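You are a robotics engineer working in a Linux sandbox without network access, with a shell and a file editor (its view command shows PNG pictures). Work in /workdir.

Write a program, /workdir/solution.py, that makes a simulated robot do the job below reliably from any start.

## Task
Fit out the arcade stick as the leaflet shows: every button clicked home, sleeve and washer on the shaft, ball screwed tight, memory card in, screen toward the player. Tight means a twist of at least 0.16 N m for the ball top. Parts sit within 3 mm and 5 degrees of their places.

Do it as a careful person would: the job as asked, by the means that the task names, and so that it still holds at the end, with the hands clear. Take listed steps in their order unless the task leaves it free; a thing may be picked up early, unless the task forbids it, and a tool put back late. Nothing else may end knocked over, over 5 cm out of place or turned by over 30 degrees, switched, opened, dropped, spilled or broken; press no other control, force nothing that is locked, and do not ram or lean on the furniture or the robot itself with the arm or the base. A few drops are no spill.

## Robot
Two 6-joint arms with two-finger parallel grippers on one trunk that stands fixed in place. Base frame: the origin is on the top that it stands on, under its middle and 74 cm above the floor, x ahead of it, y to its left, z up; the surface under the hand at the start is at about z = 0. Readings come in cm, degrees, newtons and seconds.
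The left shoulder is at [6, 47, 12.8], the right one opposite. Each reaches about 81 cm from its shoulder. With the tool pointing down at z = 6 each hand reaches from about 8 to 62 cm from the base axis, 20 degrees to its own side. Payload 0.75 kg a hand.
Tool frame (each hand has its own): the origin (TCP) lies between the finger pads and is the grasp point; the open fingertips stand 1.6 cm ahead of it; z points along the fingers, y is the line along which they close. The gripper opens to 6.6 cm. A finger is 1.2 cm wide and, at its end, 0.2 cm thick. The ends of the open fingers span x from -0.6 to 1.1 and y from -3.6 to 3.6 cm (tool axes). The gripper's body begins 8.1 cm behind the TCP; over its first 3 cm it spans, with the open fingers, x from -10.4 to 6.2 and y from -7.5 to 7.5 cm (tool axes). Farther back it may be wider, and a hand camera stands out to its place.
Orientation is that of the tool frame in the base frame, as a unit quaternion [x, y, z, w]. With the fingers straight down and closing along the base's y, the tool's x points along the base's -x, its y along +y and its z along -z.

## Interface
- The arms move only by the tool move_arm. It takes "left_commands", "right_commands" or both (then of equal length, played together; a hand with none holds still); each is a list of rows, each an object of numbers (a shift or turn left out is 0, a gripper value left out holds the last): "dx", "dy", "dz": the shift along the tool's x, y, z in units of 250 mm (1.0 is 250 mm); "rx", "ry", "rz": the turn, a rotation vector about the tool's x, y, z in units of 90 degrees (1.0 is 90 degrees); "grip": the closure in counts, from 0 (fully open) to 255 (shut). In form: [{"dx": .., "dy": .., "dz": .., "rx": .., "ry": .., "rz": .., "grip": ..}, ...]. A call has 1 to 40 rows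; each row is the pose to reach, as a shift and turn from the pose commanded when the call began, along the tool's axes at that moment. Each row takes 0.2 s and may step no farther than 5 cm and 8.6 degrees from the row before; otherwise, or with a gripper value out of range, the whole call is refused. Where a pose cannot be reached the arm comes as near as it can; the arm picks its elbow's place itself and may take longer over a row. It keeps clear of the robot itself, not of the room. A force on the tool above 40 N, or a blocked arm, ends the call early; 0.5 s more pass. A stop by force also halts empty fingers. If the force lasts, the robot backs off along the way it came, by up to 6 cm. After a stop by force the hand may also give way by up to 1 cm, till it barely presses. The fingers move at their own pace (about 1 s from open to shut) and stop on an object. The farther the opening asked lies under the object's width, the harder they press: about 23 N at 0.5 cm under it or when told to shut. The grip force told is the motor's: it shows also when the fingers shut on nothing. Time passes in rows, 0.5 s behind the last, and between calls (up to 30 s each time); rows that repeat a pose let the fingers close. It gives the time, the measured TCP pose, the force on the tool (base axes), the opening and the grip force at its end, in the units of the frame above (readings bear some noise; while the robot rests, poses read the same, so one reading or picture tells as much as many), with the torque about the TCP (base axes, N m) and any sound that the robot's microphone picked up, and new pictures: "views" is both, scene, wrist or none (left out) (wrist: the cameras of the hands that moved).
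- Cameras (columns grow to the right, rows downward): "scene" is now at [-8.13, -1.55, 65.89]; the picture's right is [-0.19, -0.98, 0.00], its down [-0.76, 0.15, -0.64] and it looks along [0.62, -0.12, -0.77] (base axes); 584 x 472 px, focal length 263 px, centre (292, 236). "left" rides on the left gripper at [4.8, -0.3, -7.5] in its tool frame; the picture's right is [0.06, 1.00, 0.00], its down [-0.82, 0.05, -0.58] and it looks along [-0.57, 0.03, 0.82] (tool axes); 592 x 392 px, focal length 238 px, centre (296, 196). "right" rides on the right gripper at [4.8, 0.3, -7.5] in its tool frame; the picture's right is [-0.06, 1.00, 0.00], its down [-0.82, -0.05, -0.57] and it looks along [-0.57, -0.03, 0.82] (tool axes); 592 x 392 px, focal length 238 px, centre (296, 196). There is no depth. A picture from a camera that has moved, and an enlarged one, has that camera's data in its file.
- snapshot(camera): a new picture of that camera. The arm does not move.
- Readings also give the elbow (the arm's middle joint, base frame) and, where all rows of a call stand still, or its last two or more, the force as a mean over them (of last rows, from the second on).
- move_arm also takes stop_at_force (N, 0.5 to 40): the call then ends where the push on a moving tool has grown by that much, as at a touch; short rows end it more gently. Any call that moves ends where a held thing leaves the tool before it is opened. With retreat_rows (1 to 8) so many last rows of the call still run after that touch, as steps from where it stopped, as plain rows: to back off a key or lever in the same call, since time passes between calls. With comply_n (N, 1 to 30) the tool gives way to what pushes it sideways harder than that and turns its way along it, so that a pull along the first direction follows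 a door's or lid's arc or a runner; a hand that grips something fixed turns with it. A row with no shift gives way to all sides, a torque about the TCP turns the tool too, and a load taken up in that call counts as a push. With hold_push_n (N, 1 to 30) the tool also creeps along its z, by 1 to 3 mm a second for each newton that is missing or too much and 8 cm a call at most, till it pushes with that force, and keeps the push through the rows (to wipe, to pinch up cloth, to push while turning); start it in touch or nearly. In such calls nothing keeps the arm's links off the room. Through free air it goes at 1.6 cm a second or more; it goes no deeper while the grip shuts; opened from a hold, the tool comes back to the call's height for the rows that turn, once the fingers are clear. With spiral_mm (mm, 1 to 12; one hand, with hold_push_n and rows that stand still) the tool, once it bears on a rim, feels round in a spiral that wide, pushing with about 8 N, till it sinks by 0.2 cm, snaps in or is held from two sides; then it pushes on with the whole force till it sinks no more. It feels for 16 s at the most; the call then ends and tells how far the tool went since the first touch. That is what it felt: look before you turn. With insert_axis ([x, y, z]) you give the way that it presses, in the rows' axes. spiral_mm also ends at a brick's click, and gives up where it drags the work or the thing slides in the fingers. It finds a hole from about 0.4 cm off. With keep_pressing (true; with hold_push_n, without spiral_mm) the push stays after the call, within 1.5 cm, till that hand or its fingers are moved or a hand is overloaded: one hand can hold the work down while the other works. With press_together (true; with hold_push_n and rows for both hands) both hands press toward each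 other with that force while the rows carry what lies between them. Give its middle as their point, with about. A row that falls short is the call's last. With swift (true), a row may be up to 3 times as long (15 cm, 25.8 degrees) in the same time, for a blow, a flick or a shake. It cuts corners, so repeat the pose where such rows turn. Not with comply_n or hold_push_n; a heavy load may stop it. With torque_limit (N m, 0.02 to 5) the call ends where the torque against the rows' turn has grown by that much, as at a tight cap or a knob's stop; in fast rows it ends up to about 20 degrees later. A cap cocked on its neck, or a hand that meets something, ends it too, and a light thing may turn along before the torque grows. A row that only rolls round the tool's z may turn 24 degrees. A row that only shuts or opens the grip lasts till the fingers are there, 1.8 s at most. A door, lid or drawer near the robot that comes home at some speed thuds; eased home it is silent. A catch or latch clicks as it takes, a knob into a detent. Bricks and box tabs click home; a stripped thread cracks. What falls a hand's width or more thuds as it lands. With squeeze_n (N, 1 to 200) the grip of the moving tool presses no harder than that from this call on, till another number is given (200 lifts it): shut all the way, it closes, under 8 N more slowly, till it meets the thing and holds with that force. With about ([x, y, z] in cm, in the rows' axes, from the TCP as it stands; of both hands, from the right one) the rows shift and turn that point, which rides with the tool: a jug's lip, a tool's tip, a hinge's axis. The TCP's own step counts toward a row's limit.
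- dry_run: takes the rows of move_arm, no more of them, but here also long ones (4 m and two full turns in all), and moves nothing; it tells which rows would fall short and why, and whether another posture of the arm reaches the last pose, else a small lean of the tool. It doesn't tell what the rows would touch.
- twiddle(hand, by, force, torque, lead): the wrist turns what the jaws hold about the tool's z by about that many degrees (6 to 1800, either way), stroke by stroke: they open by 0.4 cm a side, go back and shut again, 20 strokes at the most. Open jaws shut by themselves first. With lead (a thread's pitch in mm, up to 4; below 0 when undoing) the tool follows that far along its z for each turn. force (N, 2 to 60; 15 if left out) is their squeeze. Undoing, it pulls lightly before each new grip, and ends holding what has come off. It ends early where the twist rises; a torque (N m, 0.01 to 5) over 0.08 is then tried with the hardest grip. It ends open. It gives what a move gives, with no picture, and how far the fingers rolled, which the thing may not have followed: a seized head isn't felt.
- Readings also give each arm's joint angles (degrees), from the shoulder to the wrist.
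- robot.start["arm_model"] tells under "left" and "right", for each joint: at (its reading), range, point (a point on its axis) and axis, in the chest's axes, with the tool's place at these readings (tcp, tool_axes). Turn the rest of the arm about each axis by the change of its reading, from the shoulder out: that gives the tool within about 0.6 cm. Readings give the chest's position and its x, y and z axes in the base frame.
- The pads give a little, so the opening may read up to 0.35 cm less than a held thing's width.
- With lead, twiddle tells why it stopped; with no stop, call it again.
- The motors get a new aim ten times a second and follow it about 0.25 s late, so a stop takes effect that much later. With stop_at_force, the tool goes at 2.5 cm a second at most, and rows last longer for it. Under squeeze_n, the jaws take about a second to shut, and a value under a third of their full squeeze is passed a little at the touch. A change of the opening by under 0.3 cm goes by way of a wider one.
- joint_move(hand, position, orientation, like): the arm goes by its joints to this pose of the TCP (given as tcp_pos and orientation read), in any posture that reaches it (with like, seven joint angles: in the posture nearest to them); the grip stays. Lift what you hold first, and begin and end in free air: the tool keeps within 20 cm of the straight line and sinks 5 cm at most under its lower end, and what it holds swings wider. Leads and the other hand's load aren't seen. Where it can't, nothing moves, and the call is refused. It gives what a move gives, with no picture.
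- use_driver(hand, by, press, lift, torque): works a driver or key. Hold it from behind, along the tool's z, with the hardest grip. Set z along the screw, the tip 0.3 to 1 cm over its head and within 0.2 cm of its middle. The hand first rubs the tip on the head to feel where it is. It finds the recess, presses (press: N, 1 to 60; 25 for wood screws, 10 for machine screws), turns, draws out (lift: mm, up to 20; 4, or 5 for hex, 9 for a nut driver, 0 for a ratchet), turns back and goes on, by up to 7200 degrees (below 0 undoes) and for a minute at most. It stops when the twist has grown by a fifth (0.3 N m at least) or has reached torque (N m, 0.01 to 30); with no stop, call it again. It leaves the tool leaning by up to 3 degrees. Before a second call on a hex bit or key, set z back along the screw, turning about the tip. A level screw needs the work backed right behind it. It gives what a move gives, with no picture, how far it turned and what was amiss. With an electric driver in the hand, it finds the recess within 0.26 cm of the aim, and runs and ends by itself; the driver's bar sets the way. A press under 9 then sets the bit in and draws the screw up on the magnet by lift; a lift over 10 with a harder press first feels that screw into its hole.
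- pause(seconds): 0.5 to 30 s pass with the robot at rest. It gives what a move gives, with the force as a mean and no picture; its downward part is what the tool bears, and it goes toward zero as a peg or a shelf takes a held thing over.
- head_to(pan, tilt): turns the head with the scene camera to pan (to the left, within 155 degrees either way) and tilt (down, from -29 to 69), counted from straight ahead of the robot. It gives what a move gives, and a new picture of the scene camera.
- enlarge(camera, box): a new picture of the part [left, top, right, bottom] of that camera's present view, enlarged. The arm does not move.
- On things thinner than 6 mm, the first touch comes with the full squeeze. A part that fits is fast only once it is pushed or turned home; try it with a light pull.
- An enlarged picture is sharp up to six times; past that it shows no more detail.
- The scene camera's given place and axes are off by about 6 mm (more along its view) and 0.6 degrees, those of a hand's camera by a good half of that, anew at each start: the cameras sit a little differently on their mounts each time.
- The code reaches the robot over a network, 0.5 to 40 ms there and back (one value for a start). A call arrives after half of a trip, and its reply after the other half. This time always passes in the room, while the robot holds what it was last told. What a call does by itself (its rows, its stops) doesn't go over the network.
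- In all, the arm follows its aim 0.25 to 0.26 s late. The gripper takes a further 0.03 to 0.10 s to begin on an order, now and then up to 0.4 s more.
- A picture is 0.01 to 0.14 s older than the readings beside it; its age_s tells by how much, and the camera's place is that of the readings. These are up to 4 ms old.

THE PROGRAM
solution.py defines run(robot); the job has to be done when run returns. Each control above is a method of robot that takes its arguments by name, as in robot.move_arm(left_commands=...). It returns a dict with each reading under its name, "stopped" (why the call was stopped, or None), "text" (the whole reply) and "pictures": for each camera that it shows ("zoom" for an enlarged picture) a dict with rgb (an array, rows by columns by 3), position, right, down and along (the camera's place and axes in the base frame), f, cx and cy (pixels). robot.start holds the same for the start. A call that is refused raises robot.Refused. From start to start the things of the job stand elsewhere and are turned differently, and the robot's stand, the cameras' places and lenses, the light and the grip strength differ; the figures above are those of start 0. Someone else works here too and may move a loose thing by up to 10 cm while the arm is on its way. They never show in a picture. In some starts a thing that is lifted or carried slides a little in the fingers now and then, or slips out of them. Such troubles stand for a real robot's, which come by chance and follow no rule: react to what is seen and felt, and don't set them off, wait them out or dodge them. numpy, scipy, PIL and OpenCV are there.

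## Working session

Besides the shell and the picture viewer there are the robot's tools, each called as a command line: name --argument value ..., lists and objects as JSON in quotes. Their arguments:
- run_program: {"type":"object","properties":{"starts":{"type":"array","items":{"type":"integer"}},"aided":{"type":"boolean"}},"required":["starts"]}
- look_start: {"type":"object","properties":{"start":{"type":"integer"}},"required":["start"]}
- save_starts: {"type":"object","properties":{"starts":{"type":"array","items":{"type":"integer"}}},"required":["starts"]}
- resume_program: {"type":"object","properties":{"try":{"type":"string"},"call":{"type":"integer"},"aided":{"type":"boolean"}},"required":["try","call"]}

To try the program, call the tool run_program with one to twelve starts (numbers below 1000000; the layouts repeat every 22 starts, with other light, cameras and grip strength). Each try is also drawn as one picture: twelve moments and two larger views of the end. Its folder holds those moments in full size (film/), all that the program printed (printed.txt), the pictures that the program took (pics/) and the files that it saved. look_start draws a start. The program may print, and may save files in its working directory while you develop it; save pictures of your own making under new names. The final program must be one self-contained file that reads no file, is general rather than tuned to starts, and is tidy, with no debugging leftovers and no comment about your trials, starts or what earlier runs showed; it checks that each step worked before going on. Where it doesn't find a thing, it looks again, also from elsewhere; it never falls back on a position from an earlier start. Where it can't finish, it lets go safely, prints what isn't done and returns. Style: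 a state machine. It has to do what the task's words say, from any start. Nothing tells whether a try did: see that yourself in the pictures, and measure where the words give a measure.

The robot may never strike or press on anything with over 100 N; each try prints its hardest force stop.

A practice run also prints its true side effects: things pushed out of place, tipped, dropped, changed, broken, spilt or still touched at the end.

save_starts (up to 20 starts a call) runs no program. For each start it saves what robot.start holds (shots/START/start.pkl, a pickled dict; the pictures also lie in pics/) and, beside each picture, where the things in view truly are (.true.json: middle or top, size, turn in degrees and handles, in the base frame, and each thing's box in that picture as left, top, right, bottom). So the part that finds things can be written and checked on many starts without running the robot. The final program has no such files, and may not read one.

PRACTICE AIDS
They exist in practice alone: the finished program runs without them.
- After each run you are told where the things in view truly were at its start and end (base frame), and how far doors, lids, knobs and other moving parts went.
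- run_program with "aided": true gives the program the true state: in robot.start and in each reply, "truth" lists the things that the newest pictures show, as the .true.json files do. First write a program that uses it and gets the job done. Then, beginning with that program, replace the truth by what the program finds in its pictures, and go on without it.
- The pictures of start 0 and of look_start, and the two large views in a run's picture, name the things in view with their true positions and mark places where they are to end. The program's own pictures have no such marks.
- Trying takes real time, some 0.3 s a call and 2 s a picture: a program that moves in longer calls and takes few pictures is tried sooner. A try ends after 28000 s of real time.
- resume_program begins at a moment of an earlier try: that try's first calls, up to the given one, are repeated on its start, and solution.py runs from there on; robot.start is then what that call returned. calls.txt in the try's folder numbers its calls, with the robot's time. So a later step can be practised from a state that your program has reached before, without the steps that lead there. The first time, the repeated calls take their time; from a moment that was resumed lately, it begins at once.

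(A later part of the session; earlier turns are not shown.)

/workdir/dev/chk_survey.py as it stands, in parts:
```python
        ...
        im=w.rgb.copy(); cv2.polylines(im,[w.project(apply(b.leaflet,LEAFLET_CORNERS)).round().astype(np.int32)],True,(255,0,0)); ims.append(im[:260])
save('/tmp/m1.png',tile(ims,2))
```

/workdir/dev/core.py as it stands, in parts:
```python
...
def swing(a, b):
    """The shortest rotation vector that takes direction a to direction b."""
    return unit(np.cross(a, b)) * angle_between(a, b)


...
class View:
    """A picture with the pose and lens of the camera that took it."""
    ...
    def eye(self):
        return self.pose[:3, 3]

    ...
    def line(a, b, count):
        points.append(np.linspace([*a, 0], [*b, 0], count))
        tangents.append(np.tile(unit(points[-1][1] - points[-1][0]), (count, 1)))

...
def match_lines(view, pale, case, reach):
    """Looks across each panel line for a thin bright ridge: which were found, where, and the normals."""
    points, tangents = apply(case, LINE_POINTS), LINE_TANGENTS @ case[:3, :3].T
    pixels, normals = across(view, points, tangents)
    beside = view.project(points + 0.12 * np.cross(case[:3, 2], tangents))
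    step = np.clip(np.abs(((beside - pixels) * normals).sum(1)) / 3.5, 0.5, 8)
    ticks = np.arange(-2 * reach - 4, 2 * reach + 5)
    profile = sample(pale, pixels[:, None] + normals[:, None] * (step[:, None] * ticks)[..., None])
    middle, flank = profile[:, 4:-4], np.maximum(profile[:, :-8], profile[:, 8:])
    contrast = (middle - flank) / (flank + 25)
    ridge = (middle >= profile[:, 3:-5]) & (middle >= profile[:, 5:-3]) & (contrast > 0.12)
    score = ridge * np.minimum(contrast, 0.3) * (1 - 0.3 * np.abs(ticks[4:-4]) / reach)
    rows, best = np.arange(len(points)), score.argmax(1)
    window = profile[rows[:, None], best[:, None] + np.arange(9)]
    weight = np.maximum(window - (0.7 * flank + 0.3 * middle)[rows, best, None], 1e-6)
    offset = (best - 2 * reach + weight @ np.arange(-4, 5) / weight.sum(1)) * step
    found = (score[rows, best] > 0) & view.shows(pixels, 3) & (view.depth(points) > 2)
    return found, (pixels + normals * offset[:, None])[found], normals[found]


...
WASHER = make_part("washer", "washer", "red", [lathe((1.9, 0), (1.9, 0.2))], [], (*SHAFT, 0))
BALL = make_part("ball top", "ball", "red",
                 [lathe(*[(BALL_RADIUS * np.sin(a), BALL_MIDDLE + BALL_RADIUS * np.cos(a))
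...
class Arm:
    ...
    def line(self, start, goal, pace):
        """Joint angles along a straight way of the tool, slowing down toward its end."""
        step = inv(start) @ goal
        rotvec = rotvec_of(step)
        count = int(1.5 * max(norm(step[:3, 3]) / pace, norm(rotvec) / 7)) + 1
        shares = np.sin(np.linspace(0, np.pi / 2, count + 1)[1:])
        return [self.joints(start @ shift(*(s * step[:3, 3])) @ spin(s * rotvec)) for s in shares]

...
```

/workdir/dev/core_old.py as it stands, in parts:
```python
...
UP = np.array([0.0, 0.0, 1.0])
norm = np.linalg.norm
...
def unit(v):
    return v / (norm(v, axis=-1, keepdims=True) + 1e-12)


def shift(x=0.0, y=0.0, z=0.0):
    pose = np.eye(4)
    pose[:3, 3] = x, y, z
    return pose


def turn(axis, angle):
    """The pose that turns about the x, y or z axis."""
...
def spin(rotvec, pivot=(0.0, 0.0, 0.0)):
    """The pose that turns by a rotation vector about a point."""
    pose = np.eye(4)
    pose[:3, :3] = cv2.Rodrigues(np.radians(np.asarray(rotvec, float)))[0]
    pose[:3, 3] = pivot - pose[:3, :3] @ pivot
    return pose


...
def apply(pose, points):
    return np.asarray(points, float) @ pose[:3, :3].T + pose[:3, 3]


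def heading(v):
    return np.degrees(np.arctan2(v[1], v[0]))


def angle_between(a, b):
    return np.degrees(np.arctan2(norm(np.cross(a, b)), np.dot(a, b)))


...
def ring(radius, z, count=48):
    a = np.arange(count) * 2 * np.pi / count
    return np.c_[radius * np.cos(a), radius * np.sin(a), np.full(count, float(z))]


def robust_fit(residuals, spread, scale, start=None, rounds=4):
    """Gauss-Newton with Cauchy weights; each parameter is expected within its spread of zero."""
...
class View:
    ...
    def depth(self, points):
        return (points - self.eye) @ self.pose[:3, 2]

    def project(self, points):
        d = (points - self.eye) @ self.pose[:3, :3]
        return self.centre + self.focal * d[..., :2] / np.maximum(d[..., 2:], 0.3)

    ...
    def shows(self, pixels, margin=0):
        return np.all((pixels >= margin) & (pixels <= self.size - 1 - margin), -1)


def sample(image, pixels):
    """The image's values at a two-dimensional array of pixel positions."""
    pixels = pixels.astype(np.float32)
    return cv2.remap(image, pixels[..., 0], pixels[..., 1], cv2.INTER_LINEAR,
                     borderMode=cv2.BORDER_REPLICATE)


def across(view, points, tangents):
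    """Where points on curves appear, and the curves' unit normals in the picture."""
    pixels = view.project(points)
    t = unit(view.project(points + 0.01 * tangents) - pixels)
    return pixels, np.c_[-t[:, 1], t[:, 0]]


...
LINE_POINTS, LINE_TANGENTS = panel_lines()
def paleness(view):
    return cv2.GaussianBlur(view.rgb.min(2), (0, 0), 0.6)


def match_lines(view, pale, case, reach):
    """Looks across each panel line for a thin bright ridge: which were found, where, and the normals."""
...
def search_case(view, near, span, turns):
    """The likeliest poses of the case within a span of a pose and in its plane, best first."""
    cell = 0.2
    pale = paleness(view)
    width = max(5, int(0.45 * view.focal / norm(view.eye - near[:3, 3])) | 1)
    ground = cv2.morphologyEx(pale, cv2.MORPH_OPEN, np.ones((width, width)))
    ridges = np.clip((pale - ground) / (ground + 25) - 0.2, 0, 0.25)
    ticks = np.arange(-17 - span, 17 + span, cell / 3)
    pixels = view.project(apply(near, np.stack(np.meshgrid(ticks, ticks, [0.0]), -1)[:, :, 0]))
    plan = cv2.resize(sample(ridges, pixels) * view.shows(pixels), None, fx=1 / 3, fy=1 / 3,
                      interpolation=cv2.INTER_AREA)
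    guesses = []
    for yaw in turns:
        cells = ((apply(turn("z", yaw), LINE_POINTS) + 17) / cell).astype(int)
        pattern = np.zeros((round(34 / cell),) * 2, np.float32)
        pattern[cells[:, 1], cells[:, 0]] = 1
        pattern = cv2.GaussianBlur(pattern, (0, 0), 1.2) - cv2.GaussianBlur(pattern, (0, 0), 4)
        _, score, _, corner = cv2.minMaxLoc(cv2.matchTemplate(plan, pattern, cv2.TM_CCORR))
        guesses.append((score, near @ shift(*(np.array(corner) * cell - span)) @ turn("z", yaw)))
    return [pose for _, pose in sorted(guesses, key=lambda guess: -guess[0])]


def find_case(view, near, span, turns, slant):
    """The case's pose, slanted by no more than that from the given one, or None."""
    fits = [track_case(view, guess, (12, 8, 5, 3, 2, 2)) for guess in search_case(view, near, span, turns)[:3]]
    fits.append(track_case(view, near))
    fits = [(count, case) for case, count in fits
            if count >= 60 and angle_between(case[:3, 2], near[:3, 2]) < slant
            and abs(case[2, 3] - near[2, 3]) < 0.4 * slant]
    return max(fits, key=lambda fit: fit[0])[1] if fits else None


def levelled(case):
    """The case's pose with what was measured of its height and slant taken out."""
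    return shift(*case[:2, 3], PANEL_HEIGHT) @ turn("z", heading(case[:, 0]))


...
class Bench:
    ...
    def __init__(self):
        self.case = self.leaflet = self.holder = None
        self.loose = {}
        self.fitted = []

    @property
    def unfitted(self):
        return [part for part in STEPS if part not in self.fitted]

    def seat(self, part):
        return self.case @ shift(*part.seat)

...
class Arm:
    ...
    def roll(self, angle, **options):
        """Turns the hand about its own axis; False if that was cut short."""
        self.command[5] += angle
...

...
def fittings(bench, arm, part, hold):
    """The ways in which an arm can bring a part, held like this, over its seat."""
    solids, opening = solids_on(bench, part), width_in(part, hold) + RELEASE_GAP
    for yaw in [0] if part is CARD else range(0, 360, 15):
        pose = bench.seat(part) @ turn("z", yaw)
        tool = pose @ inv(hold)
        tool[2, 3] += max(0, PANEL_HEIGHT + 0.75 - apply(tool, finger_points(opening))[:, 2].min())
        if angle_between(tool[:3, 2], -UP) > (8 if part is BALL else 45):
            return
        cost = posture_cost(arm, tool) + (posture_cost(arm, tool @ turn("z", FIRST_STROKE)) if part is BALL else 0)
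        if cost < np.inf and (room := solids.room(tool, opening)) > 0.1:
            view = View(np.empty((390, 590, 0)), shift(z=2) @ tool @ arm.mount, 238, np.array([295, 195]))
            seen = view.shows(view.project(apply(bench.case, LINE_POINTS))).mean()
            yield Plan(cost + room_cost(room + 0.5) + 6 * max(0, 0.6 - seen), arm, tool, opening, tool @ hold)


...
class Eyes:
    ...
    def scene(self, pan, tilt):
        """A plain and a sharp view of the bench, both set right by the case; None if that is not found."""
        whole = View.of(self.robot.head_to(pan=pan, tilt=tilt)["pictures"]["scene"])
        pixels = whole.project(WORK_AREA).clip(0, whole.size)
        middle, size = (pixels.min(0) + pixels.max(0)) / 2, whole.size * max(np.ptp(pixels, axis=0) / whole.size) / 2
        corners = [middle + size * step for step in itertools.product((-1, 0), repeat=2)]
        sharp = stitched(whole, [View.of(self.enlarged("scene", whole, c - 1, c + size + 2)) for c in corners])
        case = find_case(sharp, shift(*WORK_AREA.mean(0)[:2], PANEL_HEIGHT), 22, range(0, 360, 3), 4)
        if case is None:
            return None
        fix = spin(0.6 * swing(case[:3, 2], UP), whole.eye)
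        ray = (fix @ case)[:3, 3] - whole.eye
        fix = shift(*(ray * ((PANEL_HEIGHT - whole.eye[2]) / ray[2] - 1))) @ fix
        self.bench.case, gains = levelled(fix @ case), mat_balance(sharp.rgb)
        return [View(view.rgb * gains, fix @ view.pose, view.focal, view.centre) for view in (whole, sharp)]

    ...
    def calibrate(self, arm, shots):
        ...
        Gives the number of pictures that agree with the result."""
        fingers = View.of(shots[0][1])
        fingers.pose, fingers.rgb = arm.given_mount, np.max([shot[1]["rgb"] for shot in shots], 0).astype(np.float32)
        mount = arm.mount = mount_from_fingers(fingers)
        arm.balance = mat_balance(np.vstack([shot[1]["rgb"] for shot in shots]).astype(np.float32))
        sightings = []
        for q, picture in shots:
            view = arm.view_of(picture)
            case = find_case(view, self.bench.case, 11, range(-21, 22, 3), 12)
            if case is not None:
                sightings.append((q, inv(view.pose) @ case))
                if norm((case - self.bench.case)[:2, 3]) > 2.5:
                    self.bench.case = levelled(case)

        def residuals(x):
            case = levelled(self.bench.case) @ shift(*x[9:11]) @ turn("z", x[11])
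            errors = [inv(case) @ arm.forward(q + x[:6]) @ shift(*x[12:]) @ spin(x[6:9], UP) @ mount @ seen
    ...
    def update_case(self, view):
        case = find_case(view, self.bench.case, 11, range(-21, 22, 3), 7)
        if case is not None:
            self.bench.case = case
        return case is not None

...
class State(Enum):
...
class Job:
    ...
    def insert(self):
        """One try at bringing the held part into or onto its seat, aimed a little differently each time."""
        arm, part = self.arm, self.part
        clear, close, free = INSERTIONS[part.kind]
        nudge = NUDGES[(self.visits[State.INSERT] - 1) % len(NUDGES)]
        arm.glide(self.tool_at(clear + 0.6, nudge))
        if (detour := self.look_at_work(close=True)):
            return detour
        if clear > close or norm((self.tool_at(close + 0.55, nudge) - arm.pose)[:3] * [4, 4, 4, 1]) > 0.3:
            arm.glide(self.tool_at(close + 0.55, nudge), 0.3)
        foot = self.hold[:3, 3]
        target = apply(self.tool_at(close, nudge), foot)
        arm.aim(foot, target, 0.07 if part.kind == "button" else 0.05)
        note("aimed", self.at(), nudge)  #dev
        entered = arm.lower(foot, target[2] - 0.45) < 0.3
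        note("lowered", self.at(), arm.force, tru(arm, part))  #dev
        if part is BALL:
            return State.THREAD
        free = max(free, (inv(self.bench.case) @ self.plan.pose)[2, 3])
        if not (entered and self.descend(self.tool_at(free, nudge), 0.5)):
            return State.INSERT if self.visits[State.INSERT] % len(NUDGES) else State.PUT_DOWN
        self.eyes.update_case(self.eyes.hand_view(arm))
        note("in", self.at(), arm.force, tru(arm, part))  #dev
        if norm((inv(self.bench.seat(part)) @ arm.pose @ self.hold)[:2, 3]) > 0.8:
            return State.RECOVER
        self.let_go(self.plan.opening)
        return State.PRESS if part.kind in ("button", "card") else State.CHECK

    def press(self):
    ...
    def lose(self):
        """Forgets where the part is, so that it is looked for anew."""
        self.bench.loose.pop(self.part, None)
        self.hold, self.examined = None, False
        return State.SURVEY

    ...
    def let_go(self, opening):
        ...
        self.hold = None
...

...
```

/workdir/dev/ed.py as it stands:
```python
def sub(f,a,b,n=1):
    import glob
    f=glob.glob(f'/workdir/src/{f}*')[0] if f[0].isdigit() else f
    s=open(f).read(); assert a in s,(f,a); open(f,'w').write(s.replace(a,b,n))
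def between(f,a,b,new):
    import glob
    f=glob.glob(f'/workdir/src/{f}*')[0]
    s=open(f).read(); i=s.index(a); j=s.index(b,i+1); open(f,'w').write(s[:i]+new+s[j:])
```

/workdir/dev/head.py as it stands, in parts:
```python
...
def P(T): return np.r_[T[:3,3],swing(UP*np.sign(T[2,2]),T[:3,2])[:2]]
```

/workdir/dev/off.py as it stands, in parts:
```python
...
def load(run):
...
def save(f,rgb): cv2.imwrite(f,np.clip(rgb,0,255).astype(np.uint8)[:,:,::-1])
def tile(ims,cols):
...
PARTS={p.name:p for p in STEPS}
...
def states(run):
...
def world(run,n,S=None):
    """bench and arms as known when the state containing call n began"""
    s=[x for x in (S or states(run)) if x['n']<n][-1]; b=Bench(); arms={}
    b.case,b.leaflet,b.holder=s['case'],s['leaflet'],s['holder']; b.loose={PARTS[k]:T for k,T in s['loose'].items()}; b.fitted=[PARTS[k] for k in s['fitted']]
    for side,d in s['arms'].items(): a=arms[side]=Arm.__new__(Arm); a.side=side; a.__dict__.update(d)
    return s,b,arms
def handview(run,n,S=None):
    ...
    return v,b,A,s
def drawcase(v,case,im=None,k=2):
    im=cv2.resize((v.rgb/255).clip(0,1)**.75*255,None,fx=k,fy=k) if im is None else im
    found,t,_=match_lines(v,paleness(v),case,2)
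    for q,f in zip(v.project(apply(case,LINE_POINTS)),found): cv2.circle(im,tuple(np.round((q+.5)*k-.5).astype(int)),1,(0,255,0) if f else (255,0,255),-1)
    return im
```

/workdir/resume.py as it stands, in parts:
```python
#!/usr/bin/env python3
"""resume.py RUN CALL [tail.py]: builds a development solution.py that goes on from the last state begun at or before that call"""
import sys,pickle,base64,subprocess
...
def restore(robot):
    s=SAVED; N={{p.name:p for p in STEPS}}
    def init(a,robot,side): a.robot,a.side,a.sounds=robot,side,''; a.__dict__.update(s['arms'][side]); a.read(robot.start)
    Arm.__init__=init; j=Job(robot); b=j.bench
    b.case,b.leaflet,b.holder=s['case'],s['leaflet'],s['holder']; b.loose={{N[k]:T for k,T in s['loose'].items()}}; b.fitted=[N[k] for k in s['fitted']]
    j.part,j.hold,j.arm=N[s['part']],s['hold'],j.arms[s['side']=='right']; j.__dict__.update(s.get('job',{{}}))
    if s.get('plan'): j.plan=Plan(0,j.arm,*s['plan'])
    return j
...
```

```bash
cd /workdir && cat > src/20_panel.py <<'E'
# ---------------------------------------------------------------- the case
# Its frame lies in the middle of the panel: x to the player's right, y away from the player.

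PANEL_HEIGHT = 5.3
PANEL_HALF = np.array([14.0, 8.8])
HOLES = {"blue": (1.5, -0.6), "white": (5.3, 0.7), "purple": (9.1, 0.7),
         "red": (0.8, -4.6), "yellow": (4.6, -3.3), "green": (8.4, -3.3),
         "orange": (6.8, 6.2), "pink": (10.6, 6.2)}
SMALL = ("orange", "pink")
SHAFT = (-8.8, -1.2)
SHAFT_TOP = 3.55
SLOT = (-2.2, 6.2)


def circle_marks(centre, radius):
    count = round(20 * radius)
    return np.c_[ring(radius, 0, count) + [*centre, 0], np.cross(ring(1, 0, count), UP)]


def line_marks(a, b, count):
    return np.c_[np.linspace([*a, 0], [*b, 0], count), np.tile([*unit(np.subtract(b, a)), 0], (count, 1))]


class Marks:
    """What the panel shows while some seats are covered: points on white lines and on edges.

    Each point comes with its line's direction; an edge has its lighter side on the right."""

    def __init__(self, covered=()):
        lines = [circle_marks(SHAFT, 3.078), line_marks((-13.5, 4.21), (13.5, 4.21), 80)]
        edges = [line_marks((0.814, 3.5), (-3.728, -8), 24)]
        for name, centre in HOLES.items():
            if centre not in covered:
                lines.append(circle_marks(centre, 1.257 if name in SMALL else 1.562))
        for s in (-1, 1):
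            edges += [line_marks((12.5 * s, 8.72 * s), (-12.5 * s, 8.72 * s), 60),
                      line_marks((13.93 * s, -7.3 * s), (13.93 * s, 7.3 * s), 36)]
            if SLOT not in covered:
                lines += [line_marks(*np.add(SLOT, [(-2.15, s * 0.894), (2.15, s * 0.894)]), 14),
                          line_marks(*np.add(SLOT, [(s * 2.44, -0.6), (s * 2.44, 0.6)]), 6)]
        for yaw in range(0, 360, 90):
            arrow = SHAFT + apply(turn("z", yaw), [(3.48, -0.425, 0), (3.48, 0.425, 0), (4.24, 0, 0)])[:, :2]
            edges += [line_marks((3 * a + b) / 4, (a + 3 * b) / 4, 4) for a, b in zip(arrow, np.roll(arrow, -1, 0))]
        rims = [circle_marks(centre, 1.375 if name in SMALL else 1.675)
                for name, centre in HOLES.items() if centre in covered]
        self.points, self.tangents = np.hsplit(np.vstack(lines + edges + rims), 2)
        kinds = np.repeat([0, 1, 2], [sum(map(len, marks)) for marks in (lines, edges, rims)])
        self.on_edge, self.on_rim = kinds > 0, kinds > 1

    def match(self, view, case, reach):
        """Looks across each mark for its line or edge: which were found, where, and the normals."""
        points, tangents = apply(case, self.points), self.tangents @ case[:3, :3].T
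        pixels, normals = across(view, points, tangents)
        left = np.cross(case[:3, 2], tangents)
        step = np.clip(np.abs(((view.project(points + 0.12 * left) - pixels) * normals).sum(1)) / 3.5, 0.5, 8)
        ticks = np.arange(-2 * reach - 4, 2 * reach + 5)
        colours = sample(view.rgb, pixels[:, None] + normals[:, None] * (step[:, None] * ticks)[..., None])
        rise = np.gradient(cv2.blur(colours.max(2), (3, 1)), axis=1).clip(0)
        profile = np.where(self.on_edge[:, None], 60 + 4 * rise, colours.min(2))
        middle, flank = profile[:, 4:-4], np.maximum(profile[:, :-8], profile[:, 8:])
        contrast = (middle - flank) / (flank + 25)
        peak = (middle >= profile[:, 3:-5]) & (middle >= profile[:, 5:-3]) & (contrast > 0.12)
        score = peak * np.minimum(contrast, 0.3) * (1 - 0.3 * np.abs(ticks[4:-4]) / reach)
        rows, best = np.arange(len(points)), score.argmax(1)
        window = profile[rows[:, None], best[:, None] + np.arange(9)]
        weight = np.maximum(window - (0.7 * flank + 0.3 * middle)[rows, best, None], 1e-6)
        offset = (best - 2 * reach + weight @ np.arange(-4, 5) / weight.sum(1)) * step
        found = (score[rows, best] > 0) & view.shows(pixels, 3) & (view.depth(points) > 2)
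        found &= ~self.on_rim | (((view.eye - points) * left).sum(1) > 0)
        return found, (pixels + normals * offset[:, None])[found], normals[found]

    def track(self, view, case, reaches):
        """Refines the case's pose; also gives how many marks then match."""
        for reach in reaches:
            found, targets, normals = self.match(view, case, reach)
            if found.sum() < 30:
                return case, 0
            points = apply(case, self.points[found])

            def motion(x):
                return shift(*x[:3]) @ spin(x[3:], points.mean(0))

            def residuals(x):
                return ((view.project(apply(motion(x), points)) - targets) * normals).sum(1)

            x = robust_fit(residuals, [0.5] * 3 + [1.5] * 3, reach / 6)
            case = motion(x) @ case
        return case, int((np.abs(residuals(x)) < 0.6).sum())

    def search(self, view, near, span, turns):
        """The likeliest poses of the case within a span of a pose and in its plane, best first."""
        cell, pale = 0.2, view.rgb.min(2)
        width = max(5, int(0.45 * view.focal / norm(view.eye - near[:3, 3])) | 1)
        ground = cv2.morphologyEx(pale, cv2.MORPH_OPEN, np.ones((width, width)))
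        ridges = np.clip((pale - ground) / (ground + 25) - 0.2, 0, 0.25)
        ticks = np.arange(-17 - span, 17 + span, cell / 3)
        pixels = view.project(apply(near, np.stack(np.meshgrid(ticks, ticks, [0.0]), -1)[:, :, 0]))
        plan = cv2.resize(sample(ridges, pixels) * view.shows(pixels), None, fx=1 / 3, fy=1 / 3,
                          interpolation=cv2.INTER_AREA)
        guesses = []
        for yaw in turns:
            cells = ((apply(turn("z", yaw), self.points) + 17) / cell).astype(int)
            pattern = np.zeros((round(34 / cell),) * 2, np.float32)
            pattern[cells[:, 1], cells[:, 0]] = 1
            pattern = cv2.GaussianBlur(pattern, (0, 0), 1.2) - cv2.GaussianBlur(pattern, (0, 0), 4)
            _, score, _, corner = cv2.minMaxLoc(cv2.matchTemplate(plan, pattern, cv2.TM_CCORR))
            guesses.append((score, near @ shift(*(np.array(corner) * cell - span)) @ turn("z", yaw)))
        return [pose for _, pose in sorted(guesses, key=lambda guess: -guess[0])]

    def find_case(self, view, near, span, turns, slant):
        """The case's pose, slanted by no more than that from the given one, or None."""
        view = replace(view, rgb=cv2.GaussianBlur(view.rgb, (0, 0), 0.6))
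        fits = [self.track(view, guess, (12, 8, 5, 3, 2, 2)) for guess in self.search(view, near, span, turns)[:3]]
        fits.append(self.track(view, near, (7, 4, 2, 2)))
        fits = [(count, case) for case, count in fits
                if count >= 70 and angle_between(case[:3, 2], near[:3, 2]) < slant
                and abs(case[2, 3] - near[2, 3]) < 0.4 * slant]
        self.count = max([fit[0] for fit in fits], default=0)  #dev
        return max(fits, key=lambda fit: fit[0])[1] if fits else None


def levelled(case):
    """The case's pose with what was measured of its height and slant taken out."""
    return shift(*case[:2, 3], PANEL_HEIGHT) @ turn("z", heading(case[:, 0]))


E
cat > /tmp/e.py <<'E'
from ed import *
sub('50','apply(bench.case, LINE_POINTS)','apply(bench.case, bench.marks.points)')
sub('60','case = find_case(sharp,','case = self.bench.marks.find_case(sharp,')
sub('60','case = find_case(view, self.bench.case, 11, range(-21, 22, 3), 12)','case = self.bench.marks.find_case(view, self.bench.case, 11, range(-21, 22, 3), 12)')
sub('60','case = find_case(view, self.bench.case, 11, range(-21, 22, 3), 7)','case = self.bench.marks.find_case(view, self.bench.case, 11, range(-21, 22, 3), 7)')
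sub('30','''        self.fitted = []
''','''        self.fitted = []
        self.marks = Marks()

    def cover(self, *parts):
        """Notes that these parts, besides the fitted ones, hide their seats."""
        self.marks = Marks([part.seat[:2] for part in (*self.fitted, *parts)])
''')
sub('70','''        self.let_go(self.plan.opening)
        return State.PRESS''','''        self.let_go(self.plan.opening)
        self.bench.cover(part)
        return State.PRESS''')
sub('70','''        self.bench.loose.pop(self.part, None)
''','''        self.bench.loose.pop(self.part, None)
        self.bench.cover()
''')
sub('dev/off.py',"b.fitted=[PARTS[k] for k in s['fitted']]","b.fitted=[PARTS[k] for k in s['fitted']]; b.cover(*[PARTS[s['part']]]*(s['state'] in('PRESS','CHECK')))")
sub('resume.py',"b.fitted=[N[k] for k in s['fitted']]","b.fitted=[N[k] for k in s['fitted']]; b.cover(*[N[s['part']]]*(s['state'] in('PRESS','CHECK')))")
sub('dev/off.py','''def drawcase(v,case,im=None,k=2):''','''def drawcase(v,case,marks,im=None,k=2):''')
sub('dev/off.py','match_lines(v,paleness(v),case,2)','marks.match(replace(v,rgb=cv2.GaussianBlur(v.rgb,(0,0),.6)),case,2)')
sub('dev/off.py','apply(case,LINE_POINTS)','apply(case,marks.points)')
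E
./py /tmp/e.py; cat > dev/chk_case.py <<'E'
from off import *
import core_old
from collections import defaultdict
for run in sys.argv[1:]:
  S=states(run); R=defaultdict(list)
  for f in sorted(glob.glob(f'runs/{run}/my/*right.png'))[1:]:
    n=int(os.path.basename(f)[:4])
    v,b,A,s=handview(run,n,S)
    if s['state'] not in('INSERT','CARRY','PRESS','CHECK','THREAD'): continue
    c=b.marks.find_case(v,b.case,11,range(-21,22,3),7); o=core_old.find_case(v,b.case,11,range(-21,22,3),7)
    if c is None or o is None: print('none',n,c is None,o is None); continue
    p=shift(*PARTS[s['part']].seat[:2],3.5*(PARTS[s['part']].seat[2]>=0))
    R[s['part']].append([b.marks.count,*P(c@p)[2:],*P(o@p)[2:],norm((c@p-o@p)[:2,3])])
  for k,r in R.items():
    r=np.array(r); print(run,k[:6].ljust(6),'n',int(r[:,0].min()),'new',r[:,1:4].mean(0),r[:,1:4].std(0),'old',r[:,4:7].mean(0),r[:,4:7].std(0),'diff',r[:,7].max().round(2))
E
(./py dev/chk_case.py 024_start5 > /tmp/o1 &  sleep 1; ./py dev/chk_case.py 024_start3 > /tmp/o2; wait); cat /tmp/o1 /tmp/o2
```

```text
none 225 False True
none 264 False True
024_start5 purple n 205 new [ 5.26  0.04 -0.17] [0.02 0.02 0.05] old [ 5.27 -0.04 -0.17] [0.02 0.02 0.02] diff 0.01
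024_start5 white  n 266 new [ 5.28 -0.03 -0.13] [0.01 0.02 0.02] old [ 5.28 -0.05 -0.13] [0.01 0.02 0.04] diff 0.0
024_start5 blue b n 249 new [ 5.3   0.01 -0.14] [0.01 0.01 0.02] old [ 5.3   0.02 -0.18] [0.01 0.01 0.03] diff 0.01
024_start5 green  n 189 new [ 5.26  0.03 -0.11] [0.01 0.02 0.06] old [ 5.27  0.05 -0.06] [0.01 0.02 0.06] diff 0.01
024_start5 yellow n 224 new [ 5.3   0.03 -0.06] [0.01 0.02 0.05] old [ 5.29  0.02 -0.1 ] [0.01 0.03 0.03] diff 0.01
024_start5 red bu n 199 new [5.33 0.07 0.1 ] [0.02 0.01 0.02] old [5.34 0.02 0.17] [0.02 0.02 0.06] diff 0.02
024_start5 pink b n 77 new [ 5.45 -1.51  1.61] [0.12 1.15 0.38] old [ 5.34 -0.29  0.98] [0.05 0.76 0.53] diff 0.03
024_start5 orange n 98 new [ 5.26 -0.07  0.05] [0.02 0.07 0.04] old [ 5.29  0.13 -0.43] [0.01 0.09 0.07] diff 0.01
024_start5 memory n 119 new [ 5.31 -0.02 -0.  ] [0.03 0.11 0.04] old [ 5.34 -0.17 -0.09] [0.02 0.08 0.11] diff 0.02
024_start5 sleeve n 152 new [ 8.86 -0.62  0.84] [0.   0.16 0.51] old [ 8.83 -0.55 -0.2 ] [0.01 0.43 0.18] diff 0.13
024_start5 washer n 155 new [ 8.87 -0.54  0.24] [0.02 0.37 0.05] old [ 8.83  0.2  -0.04] [0.02 0.34 0.15] diff 0.09
024_start5 ball t n 137 new [ 8.83 -0.89 -0.52] [0.02 0.62 0.25] old [ 8.84 -0.91 -0.63] [0.02 0.76 0.22] diff 0.04
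none 217 False True
none 250 False True
none 340 False True
024_start3 purple n 239 new [ 5.25 -0.02 -0.16] [0.   0.02 0.04] old [ 5.26 -0.06 -0.12] [0.01 0.04 0.02] diff 0.01
024_start3 white  n 286 new [ 5.28 -0.07 -0.12] [0.01 0.02 0.01] old [ 5.28 -0.08 -0.12] [0.01 0.03 0.04] diff 0.0
024_start3 blue b n 245 new [ 5.27 -0.09 -0.18] [0.01 0.01 0.03] old [ 5.26 -0.09 -0.2 ] [0.01 0.01 0.03] diff 0.01
024_start3 green  n 206 new [ 5.24 -0.07 -0.19] [0.01 0.03 0.06] old [ 5.24 -0.04 -0.15] [0.01 0.03 0.07] diff 0.01
024_start3 yellow n 242 new [ 5.26 -0.07 -0.15] [0.01 0.01 0.04] old [ 5.26 -0.06 -0.1 ] [0.01 0.03 0.06] diff 0.02
024_start3 red bu n 212 new [ 5.27 -0.07 -0.11] [0.01 0.01 0.03] old [ 5.27 -0.03 -0.03] [0.01 0.01 0.04] diff 0.02
024_start3 pink b n 81 new [ 5.38 -0.3   1.09] [0.01 0.11 0.07] old [5.39 0.04 1.  ] [0.01 0.39 0.14] diff 0.02
024_start3 orange n 101 new [ 5.28 -0.02 -0.02] [0.01 0.04 0.02] old [ 5.3   0.04 -0.34] [0.01 0.05 0.02] diff 0.01
024_start3 memory n 130 new [ 5.3  -0.04 -0.05] [0.01 0.08 0.02] old [ 5.32 -0.14 -0.12] [0.   0.07 0.08] diff 0.02
024_start3 sleeve n 159 new [ 8.8  -0.64  0.25] [0.01 0.22 0.38] old [ 8.78 -0.88 -0.42] [0.01 0.45 0.12] diff 0.09
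024_start3 washer n 171 new [ 8.8  -0.71  0.03] [0.01 0.34 0.13] old [ 8.77 -0.35 -0.41] [0.01 0.3  0.14] diff 0.07
024_start3 ball t n 132 new [ 8.79 -1.24 -0.61] [0.02 0.84 0.3 ] old [ 8.79 -1.21 -0.57] [0.01 0.89 0.1 ] diff 0.03
```

```bash
cd /workdir && rm -f /tmp/m?.png; cat > /tmp/a.py <<'E'
from off import *
ims=[]
for run,part in (('024_start3','sleeve'),('024_start3','ball top'),('024_start5','pink button'),('024_start5','washer')):
  S=states(run); s=[x for x in S if x['state']=='INSERT' and x['part']==part and x['side']=='right'][0]; n=s['n']+2
  v,b,A,s=handview(run,n,S); m=b.marks; c=m.find_case(v,b.case,11,range(-21,22,3),7)
  im=drawcase(v,c,m,k=1.5)
  f,t,nn=m.match(replace(v,rgb=cv2.GaussianBlur(v.rgb,(0,0),.6)),c,2); p=v.project(apply(c,m.points[f]))
  for a,bb in zip(p,t): cv2.line(im,tuple(np.round(a*1.5).astype(int)),tuple(np.round((a+(bb-a)*15)*1.5).astype(int)),(255,255,0),1)
  ims.append(im); print(P(c))
save('/tmp/m1.png',tile(ims,2))
E
./py /tmp/a.py
```

```text
[ 27.28 -16.92   5.35  -0.36   0.27]
[ 27.29 -16.81   5.61  -1.88  -0.72]
[ 27.78 -12.92   5.37  -0.68   1.17]
[ 27.74 -13.02   5.45  -0.79   0.18]
```

View /tmp/m1.png

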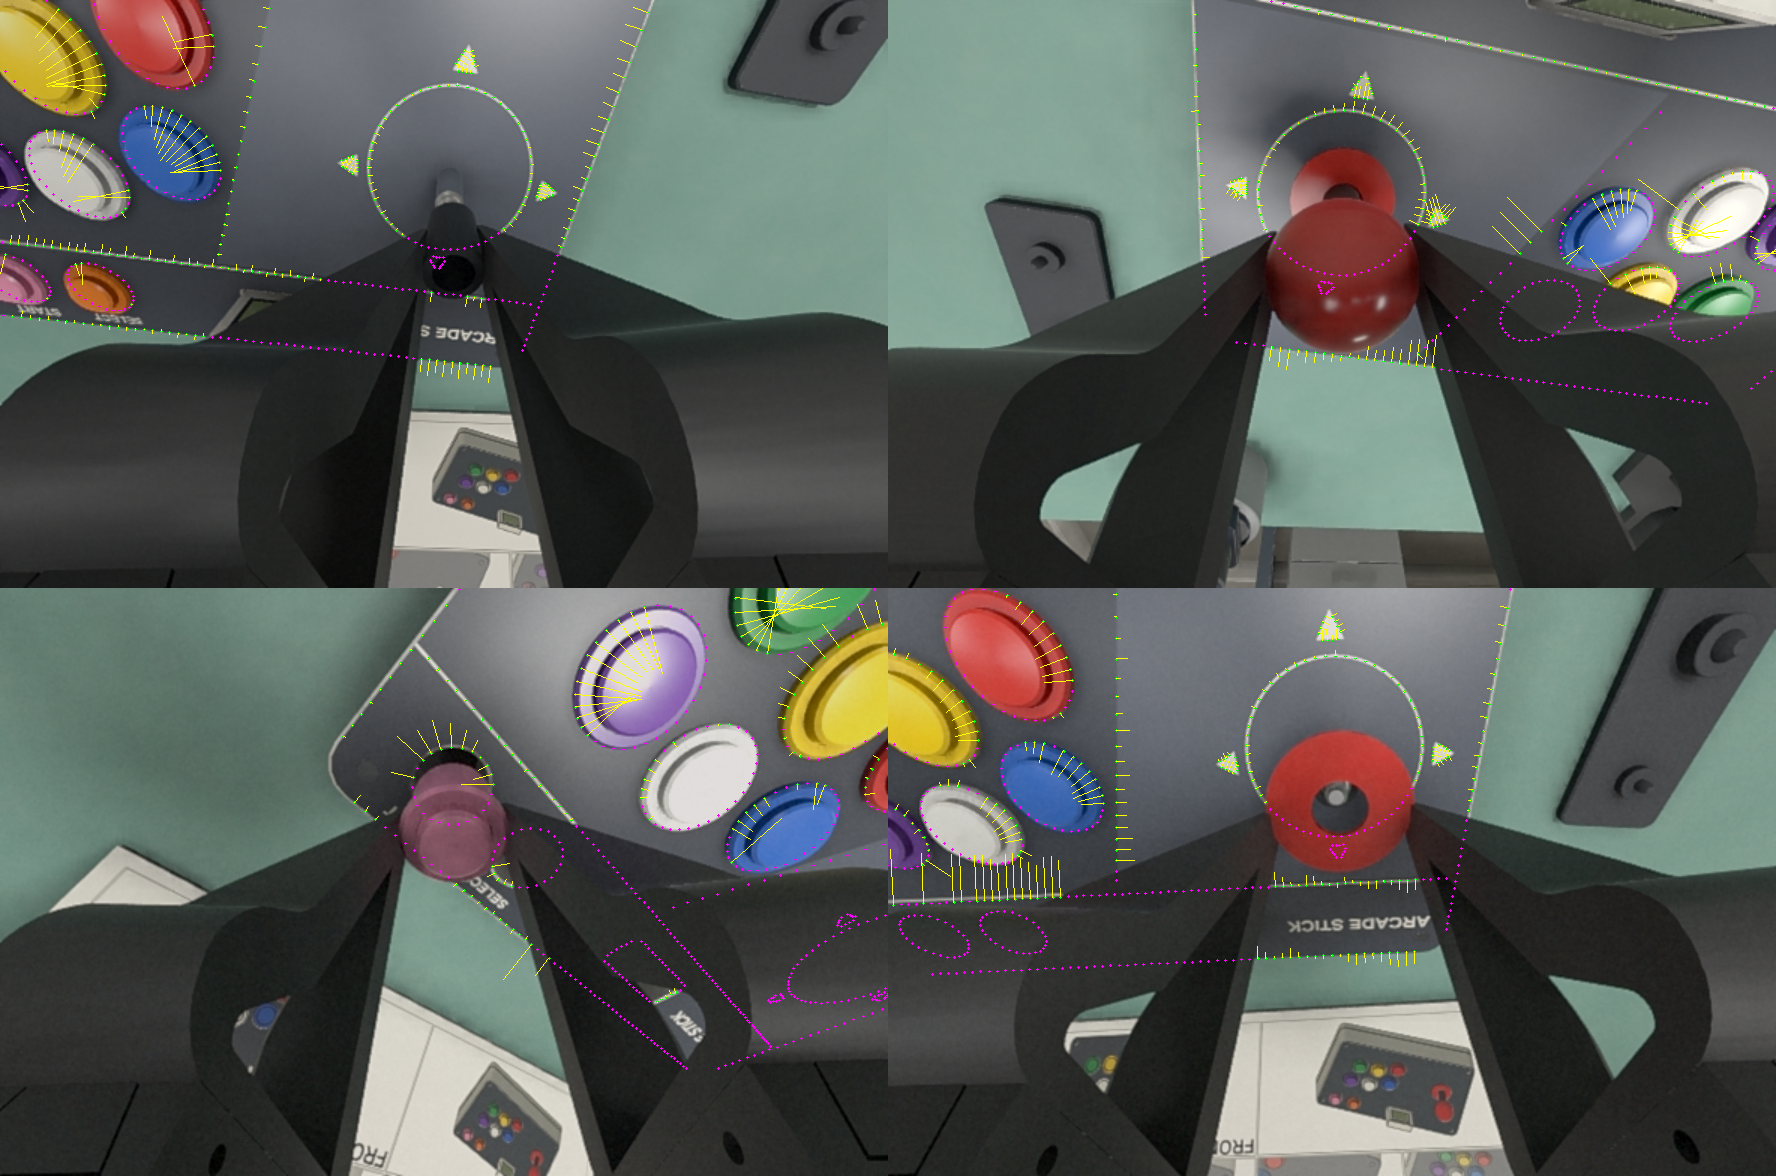

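```bash
cd /workdir && cat > dev/bundle.py <<'E'
from off import *
import scipy.sparse as sp, scipy.sparse.linalg as spl
def groups(m):
    g=[]
    for p,t,e,r in zip(m.points,m.tangents,m.on_edge,m.on_rim):
        d=norm(p[:2]-SHAFT); h=min(HOLES,key=lambda k:norm(p[:2]-HOLES[k])); dh=norm(p[:2]-HOLES[h])
        if r: g.append('rim'+('S' if h in SMALL else 'L'))
        elif e: g.append('tri%d'%(round(heading(p[:2]-SHAFT)/90)%4) if d<4.3 else 'bx%+d'%np.sign(p[0]) if abs(p[0])>13.8 else 'by%+d'%np.sign(p[1]) if abs(p[1])>8.6 else 'diag')
        else: g.append('circle' if d<3.3 else 'line' if abs(p[1]-4.21)<.05 and abs(t[1])<1e-6 else 'hole'+('S' if h in SMALL else 'L') if dh<1.7 else 'slot')
    return np.array(g)
obs=[]
for run in sys.argv[1:]:
  S=states(run)
  for f in sorted(glob.glob(f'runs/{run}/my/*right.png'))[1:]:
    n=int(os.path.basename(f)[:4]); v,b,A,s=handview(run,n,S)
    if s['state'] not in('INSERT','CARRY','PRESS','CHECK','THREAD'): continue
    m=b.marks; c=m.find_case(v,b.case,11,range(-21,22,3),7); v.rgb=cv2.GaussianBlur(v.rgb,(0,0),.6)
    piv=apply(c,[*PARTS[s['part']].seat[:2],0]); c=spin(swing(c[:3,2],UP),piv)@c; c0=c; x=None
    for reach in (7,4,3,3):
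        fo,t,nn=m.match(v,c,reach); pts=apply(c0,m.points[fo])
        x=robust_fit(lambda x:((v.project(apply(shift(*x[:3])@spin(x[3:],piv),pts))-t)*nn).sum(1),[.5,.5,.5,.01,.01,1],1,x); c=shift(*x[:3])@spin(x[3:],piv)@c0
    obs.append((run,View(np.zeros((1,1,3)),v.pose,v.focal,v.centre),c,piv,m.points[fo],m.tangents[fo],groups(m)[fo],t,nn))
pickle.dump(obs,open('/tmp/obs_%s.pkl'%sys.argv[1],'wb'))
E
(./py dev/bundle.py 024_start5 024_start7 & sleep 1; ./py dev/bundle.py 024_start3 024_start1; wait)
cat > dev/bundle2.py <<'E'
from off import *
import scipy.sparse as sp
obs=sum([pickle.load(open(f,'rb')) for f in glob.glob('/tmp/obs_*.pkl')],[]); G=sorted({g for o in obs for g in o[6]}); runs=sorted({o[0] for o in obs})
NG=5*len(G); NR=4*len(runs); rows=[];R=[];gl=[]
for k,(run,v,c,piv,p,tg,g,t,nn) in enumerate(obs):
    f=lambda w:((v.project(w)-t)*nn).sum(1); w=apply(c,p); r=f(w); J=np.zeros((len(p),NG+NR+6*len(obs)),np.float32)
    for i in range(6): d=np.eye(6)[i]*1e-3; J[:,NG+NR+6*k+i]=(f(apply(shift(*d[:3])@spin(d[3:],piv),w))-r)/1e-3
    L=np.cross(UP,tg); gi=np.array([G.index(x) for x in g])
    for i,d in enumerate([np.eye(3)[0],np.eye(3)[1],np.eye(3)[2],L,L*[1,-1,0]]): J[np.arange(len(p)),5*gi+i]=(f(apply(c,p+1e-3*d))-r)/1e-3
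    u=t-v.centre; j=NG+4*runs.index(run); J[:,j]=(u*nn).sum(1)/100; J[:,j+1]=(u*nn).sum(1)*(u**2).sum(1)/v.focal**2/100; J[:,j+2:j+4]=nn
    rows.append(sp.csr_matrix(J)); R.append(r); gl.append(gi)
J=sp.vstack(rows).astype(float); R=np.concatenate(R); gl=np.concatenate(gl)
def solve(free_cam,dz):
  pr=[]
  for g in G:
    closed=g[:3] in('cir','tri','hol','rim','slo')
    pr+=[.1 if g[:3] in('cir','tri') else 1e-4]*2+[dz,.1,.1 if g in('circle','slot') else 1e-4]
  pr+=[1*free_cam+1e-5]*NR+[1,1,1,.05,.05,3]*len(obs); x=np.zeros(J.shape[1])
  for sc in (1,1,.5,.5,.3,.3,.3,.3):
    r=R+J@x; w=1/(sc**2+r**2); H=(J.T@sp.diags(w)@J).toarray()+np.diag(np.array(pr)**-2.); x=-np.linalg.solve(H,J.T@(w*R))
  np.set_printoptions(precision=3); r=R+J@x
  for i,g in enumerate(G): print(g.ljust(7),x[5*i:5*i+5],(gl==i).sum(),np.median(abs(r[gl==i])).round(2))
  print(x[NG:NG+NR].reshape(-1,4)); print('tilt',x[NG+NR:].reshape(-1,6)[:,3:5].std(0),np.abs(x[NG+NR:].reshape(-1,6)[:,3:5]).max(0),np.median(abs(r)))
solve(0,1e-4); solve(1,.05)
E
./py dev/bundle2.py
```

```text
bx+1    [-0.    -0.     0.     0.016  0.   ] 1926 0.06
bx-1    [-0.    -0.     0.    -0.027 -0.   ] 2896 0.12
by+1    [ 0.     0.     0.    -0.025  0.   ] 7479 0.1
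by-1    [ 0.     0.     0.     0.014 -0.   ] 3655 0.09
circle  [-0.048  0.01  -0.     0.004 -0.001] 6148 0.06
diag    [-0.     0.    -0.    -0.011 -0.   ] 2454 0.16
holeL   [-0.     0.    -0.    -0.001  0.   ] 5741 0.11
holeS   [-0.     0.    -0.    -0.002 -0.   ] 3652 0.1
line    [-0.     0.    -0.     0.014 -0.   ] 11156 0.04
rimL    [ 0.    -0.     0.    -0.072 -0.   ] 7348 1.14
rimS    [ 0.     0.     0.    -0.053  0.   ] 776 0.53
slot    [-0.     0.    -0.     0.003 -0.   ] 3032 0.1
tri0    [-0.042  0.009 -0.    -0.006  0.   ] 1501 0.07
tri1    [-0.046  0.022 -0.    -0.002  0.   ] 1619 0.11
tri2    [-0.056  0.011 -0.    -0.008 -0.   ] 1083 0.09
tri3    [-0.067 -0.     0.    -0.007 -0.   ] 798 0.09
[[-0.  0. -0. -0.]
 [-0.  0. -0. -0.]
 [-0.  0.  0. -0.]
 [-0.  0. -0. -0.]]
tilt [0.058 0.066] [0.31  0.241] 0.09535684976505508
bx+1    [-0.     0.    -0.005  0.034  0.   ] 1926 0.06
bx-1    [ 0.     0.    -0.002  0.053  0.   ] 2896 0.1
by+1    [ 0.    -0.     0.004  0.027 -0.   ] 7479 0.09
by-1    [ 0.     0.    -0.037  0.026 -0.   ] 3655 0.08
circle  [ 0.009 -0.002 -0.024 -0.003 -0.001] 6148 0.05
diag    [ 0.    -0.    -0.021  0.03   0.   ] 2454 0.17
holeL   [-0.     0.    -0.073 -0.001  0.   ] 5741 0.08
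holeS   [ 0.    -0.    -0.05  -0.001 -0.   ] 3652 0.08
line    [-0.    -0.    -0.014 -0.014  0.   ] 11156 0.04
rimL    [-0.    -0.     0.205  0.002  0.   ] 7348 0.32
rimS    [0.    0.    0.206 0.002 0.   ] 776 0.19
slot    [-0.     0.    -0.054  0.002 -0.   ] 3032 0.05
tri0    [ 0.007 -0.002 -0.024 -0.007 -0.   ] 1501 0.06
tri1    [ 0.008  0.001 -0.023 -0.003  0.   ] 1619 0.1
tri2    [ 0.009 -0.001 -0.024 -0.008  0.   ] 1083 0.08
tri3    [-0.008 -0.004 -0.027 -0.008  0.   ] 798 0.08
[[-0.164 -0.025  0.107 -0.147]
 [-0.16   0.018  0.063 -0.263]
 [-0.227 -0.01   0.119 -0.36 ]
 [-0.154  0.015 -0.072 -0.398]]
tilt [0.067 0.044] [0.307 0.164] 0.07377241280191359
```

```bash
cd /workdir && cat > /tmp/e.py <<'E'
from ed import *
sub('20','''def circle_marks(centre, radius):
    count = round(20 * radius)
    return np.c_[ring(radius, 0, count)''','''def circle_marks(centre, radius, z, count):
    return np.c_[ring(radius, z, count)''')
sub('20','''def line_marks(a, b, count):
    return np.c_[np.linspace([*a, 0], [*b, 0], count)''','''def line_marks(a, b, count, z=0.0):
    return np.c_[np.linspace([*a, z], [*b, z], count)''')
between('20','        lines = [circle_marks(SHAFT','    def match','''        lines = [circle_marks(SHAFT, 3.075, 0, 72), line_marks((-13.5, 4.2), (13.5, 4.2), 80)]
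        edges = [line_marks((0.835, 3.5), (-3.705, -8), 24)]
        for name, centre in HOLES.items():
            if centre in covered:
                edges.append(circle_marks(centre, 1.375 if name in SMALL else 1.675, 0.225, 16))
            else:
                lines.append(circle_marks(centre, 1.257 if name in SMALL else 1.561, -0.045, 28))
        for s in (-1, 1):
            edges += [line_marks((12.5 * s, 8.7 * s), (-12.5 * s, 8.7 * s), 60),
                      line_marks((13.895 * s, -7.3 * s), (13.895 * s, 7.3 * s), 36)]
            if SLOT not in covered:
                lines += [line_marks(*np.add(SLOT, [(-2.15, s * 0.896), (2.15, s * 0.896)]), 14, -0.04),
                          line_marks(*np.add(SLOT, [(s * 2.44, -0.6), (s * 2.44, 0.6)]), 6, -0.04)]
        for yaw in range(0, 360, 90):
            arrow = SHAFT + apply(turn("z", yaw), [(3.487, -0.413, 0), (3.487, 0.413, 0), (4.226, 0, 0)])[:, :2]
            edges += [line_marks((3 * a + b) / 4, (a + 3 * b) / 4, 4) for a, b in zip(arrow, np.roll(arrow, -1, 0))]
        self.points, self.tangents = np.hsplit(np.vstack(lines + edges), 2)
        self.on_edge = np.arange(len(self.points)) >= sum(map(len, lines))

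''')
sub('20','''        found &= ~self.on_rim | (((view.eye - points) * left).sum(1) > 0)
''','')
sub('20','''        left = np.cross(case[:3, 2], tangents)
        step = np.clip(np.abs(((view.project(points + 0.12 * left) - pixels) * normals).sum(1)) / 3.5, 0.5, 8)''','''        beside = view.project(points + 0.12 * np.cross(case[:3, 2], tangents))
        step = np.clip(np.abs(((beside - pixels) * normals).sum(1)) / 3.5, 0.5, 8)''')
E
./py /tmp/e.py; sed -i "s/; o=core_old.find_case(v,b.case,11,range(-21,22,3),7)/; o=c/; s/,'old',.*/)/" dev/chk_case.py
(./py dev/chk_case.py 024_start5 024_start1 > /tmp/o1 &  sleep 1; ./py dev/chk_case.py 024_start3 024_start7 > /tmp/o2; wait); cat /tmp/o1 /tmp/o2 | grep -v "white\|blue\|yellow\|green"
```

```text
024_start5 purple n 198 new [ 5.32 -0.13 -0.1 ] [0.01 0.01 0.02]
024_start5 red bu n 222 new [ 5.33  0.01 -0.09] [0.02 0.   0.03]
024_start5 pink b n 104 new [ 5.29 -0.19 -0.02] [0.01 0.04 0.04]
024_start5 orange n 96 new [ 5.3  -0.14 -0.07] [0.02 0.03 0.04]
024_start5 memory n 130 new [ 5.33 -0.09  0.03] [0.03 0.14 0.04]
024_start5 sleeve n 196 new [ 8.85  0.06 -0.02] [0.   0.02 0.01]
024_start5 washer n 202 new [8.86 0.09 0.01] [0.02 0.02 0.02]
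024_start5 ball t n 144 new [ 8.86  0.02 -0.24] [0.02 0.03 0.05]
024_start1 purple n 208 new [ 5.34 -0.07 -0.13] [0.01 0.01 0.01]
024_start1 red bu n 239 new [ 5.33  0.02 -0.13] [0.01 0.02 0.03]
024_start1 pink b n 100 new [ 5.3  -0.14 -0.02] [0.01 0.02 0.03]
024_start1 orange n 107 new [ 5.29 -0.1  -0.04] [0.01 0.02 0.02]
024_start1 memory n 205 new [ 5.25 -0.42 -0.29] [0.02 0.04 0.03]
024_start1 washer n 185 new [ 8.8   0.13 -0.35] [0.01 0.02 0.03]
024_start1 ball t n 131 new [ 8.8  -0.26 -0.31] [0.01 0.11 0.09]
024_start3 purple n 234 new [ 5.31 -0.14 -0.1 ] [0.   0.02 0.01]
024_start3 red bu n 231 new [ 5.28 -0.12 -0.19] [0.01 0.01 0.03]
024_start3 pink b n 91 new [ 5.34 -0.11 -0.02] [0.02 0.04 0.05]
024_start3 orange n 104 new [ 5.32 -0.11 -0.06] [0.01 0.03 0.04]
024_start3 memory n 85 new [ 5.31 -0.05  0.01] [0.01 0.06 0.05]
024_start3 sleeve n 198 new [ 8.81 -0.15 -0.19] [0.01 0.02 0.03]
024_start3 washer n 196 new [ 8.8  -0.14 -0.17] [0.01 0.02 0.03]
024_start3 ball t n 138 new [ 8.8 -0.2 -0.2] [0.01 0.11 0.04]
024_start7 purple n 216 new [ 5.35 -0.24 -0.16] [0.01 0.01 0.03]
024_start7 red bu n 211 new [ 5.37 -0.09 -0.19] [0.01 0.02 0.04]
024_start7 pink b n 95 new [ 5.34 -0.37 -0.13] [0.01 0.05 0.08]
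024_start7 orange n 104 new [ 5.33 -0.21 -0.17] [0.01 0.03 0.06]
024_start7 memory n 157 new [ 5.32 -0.28 -0.04] [0.02 0.04 0.1 ]
```

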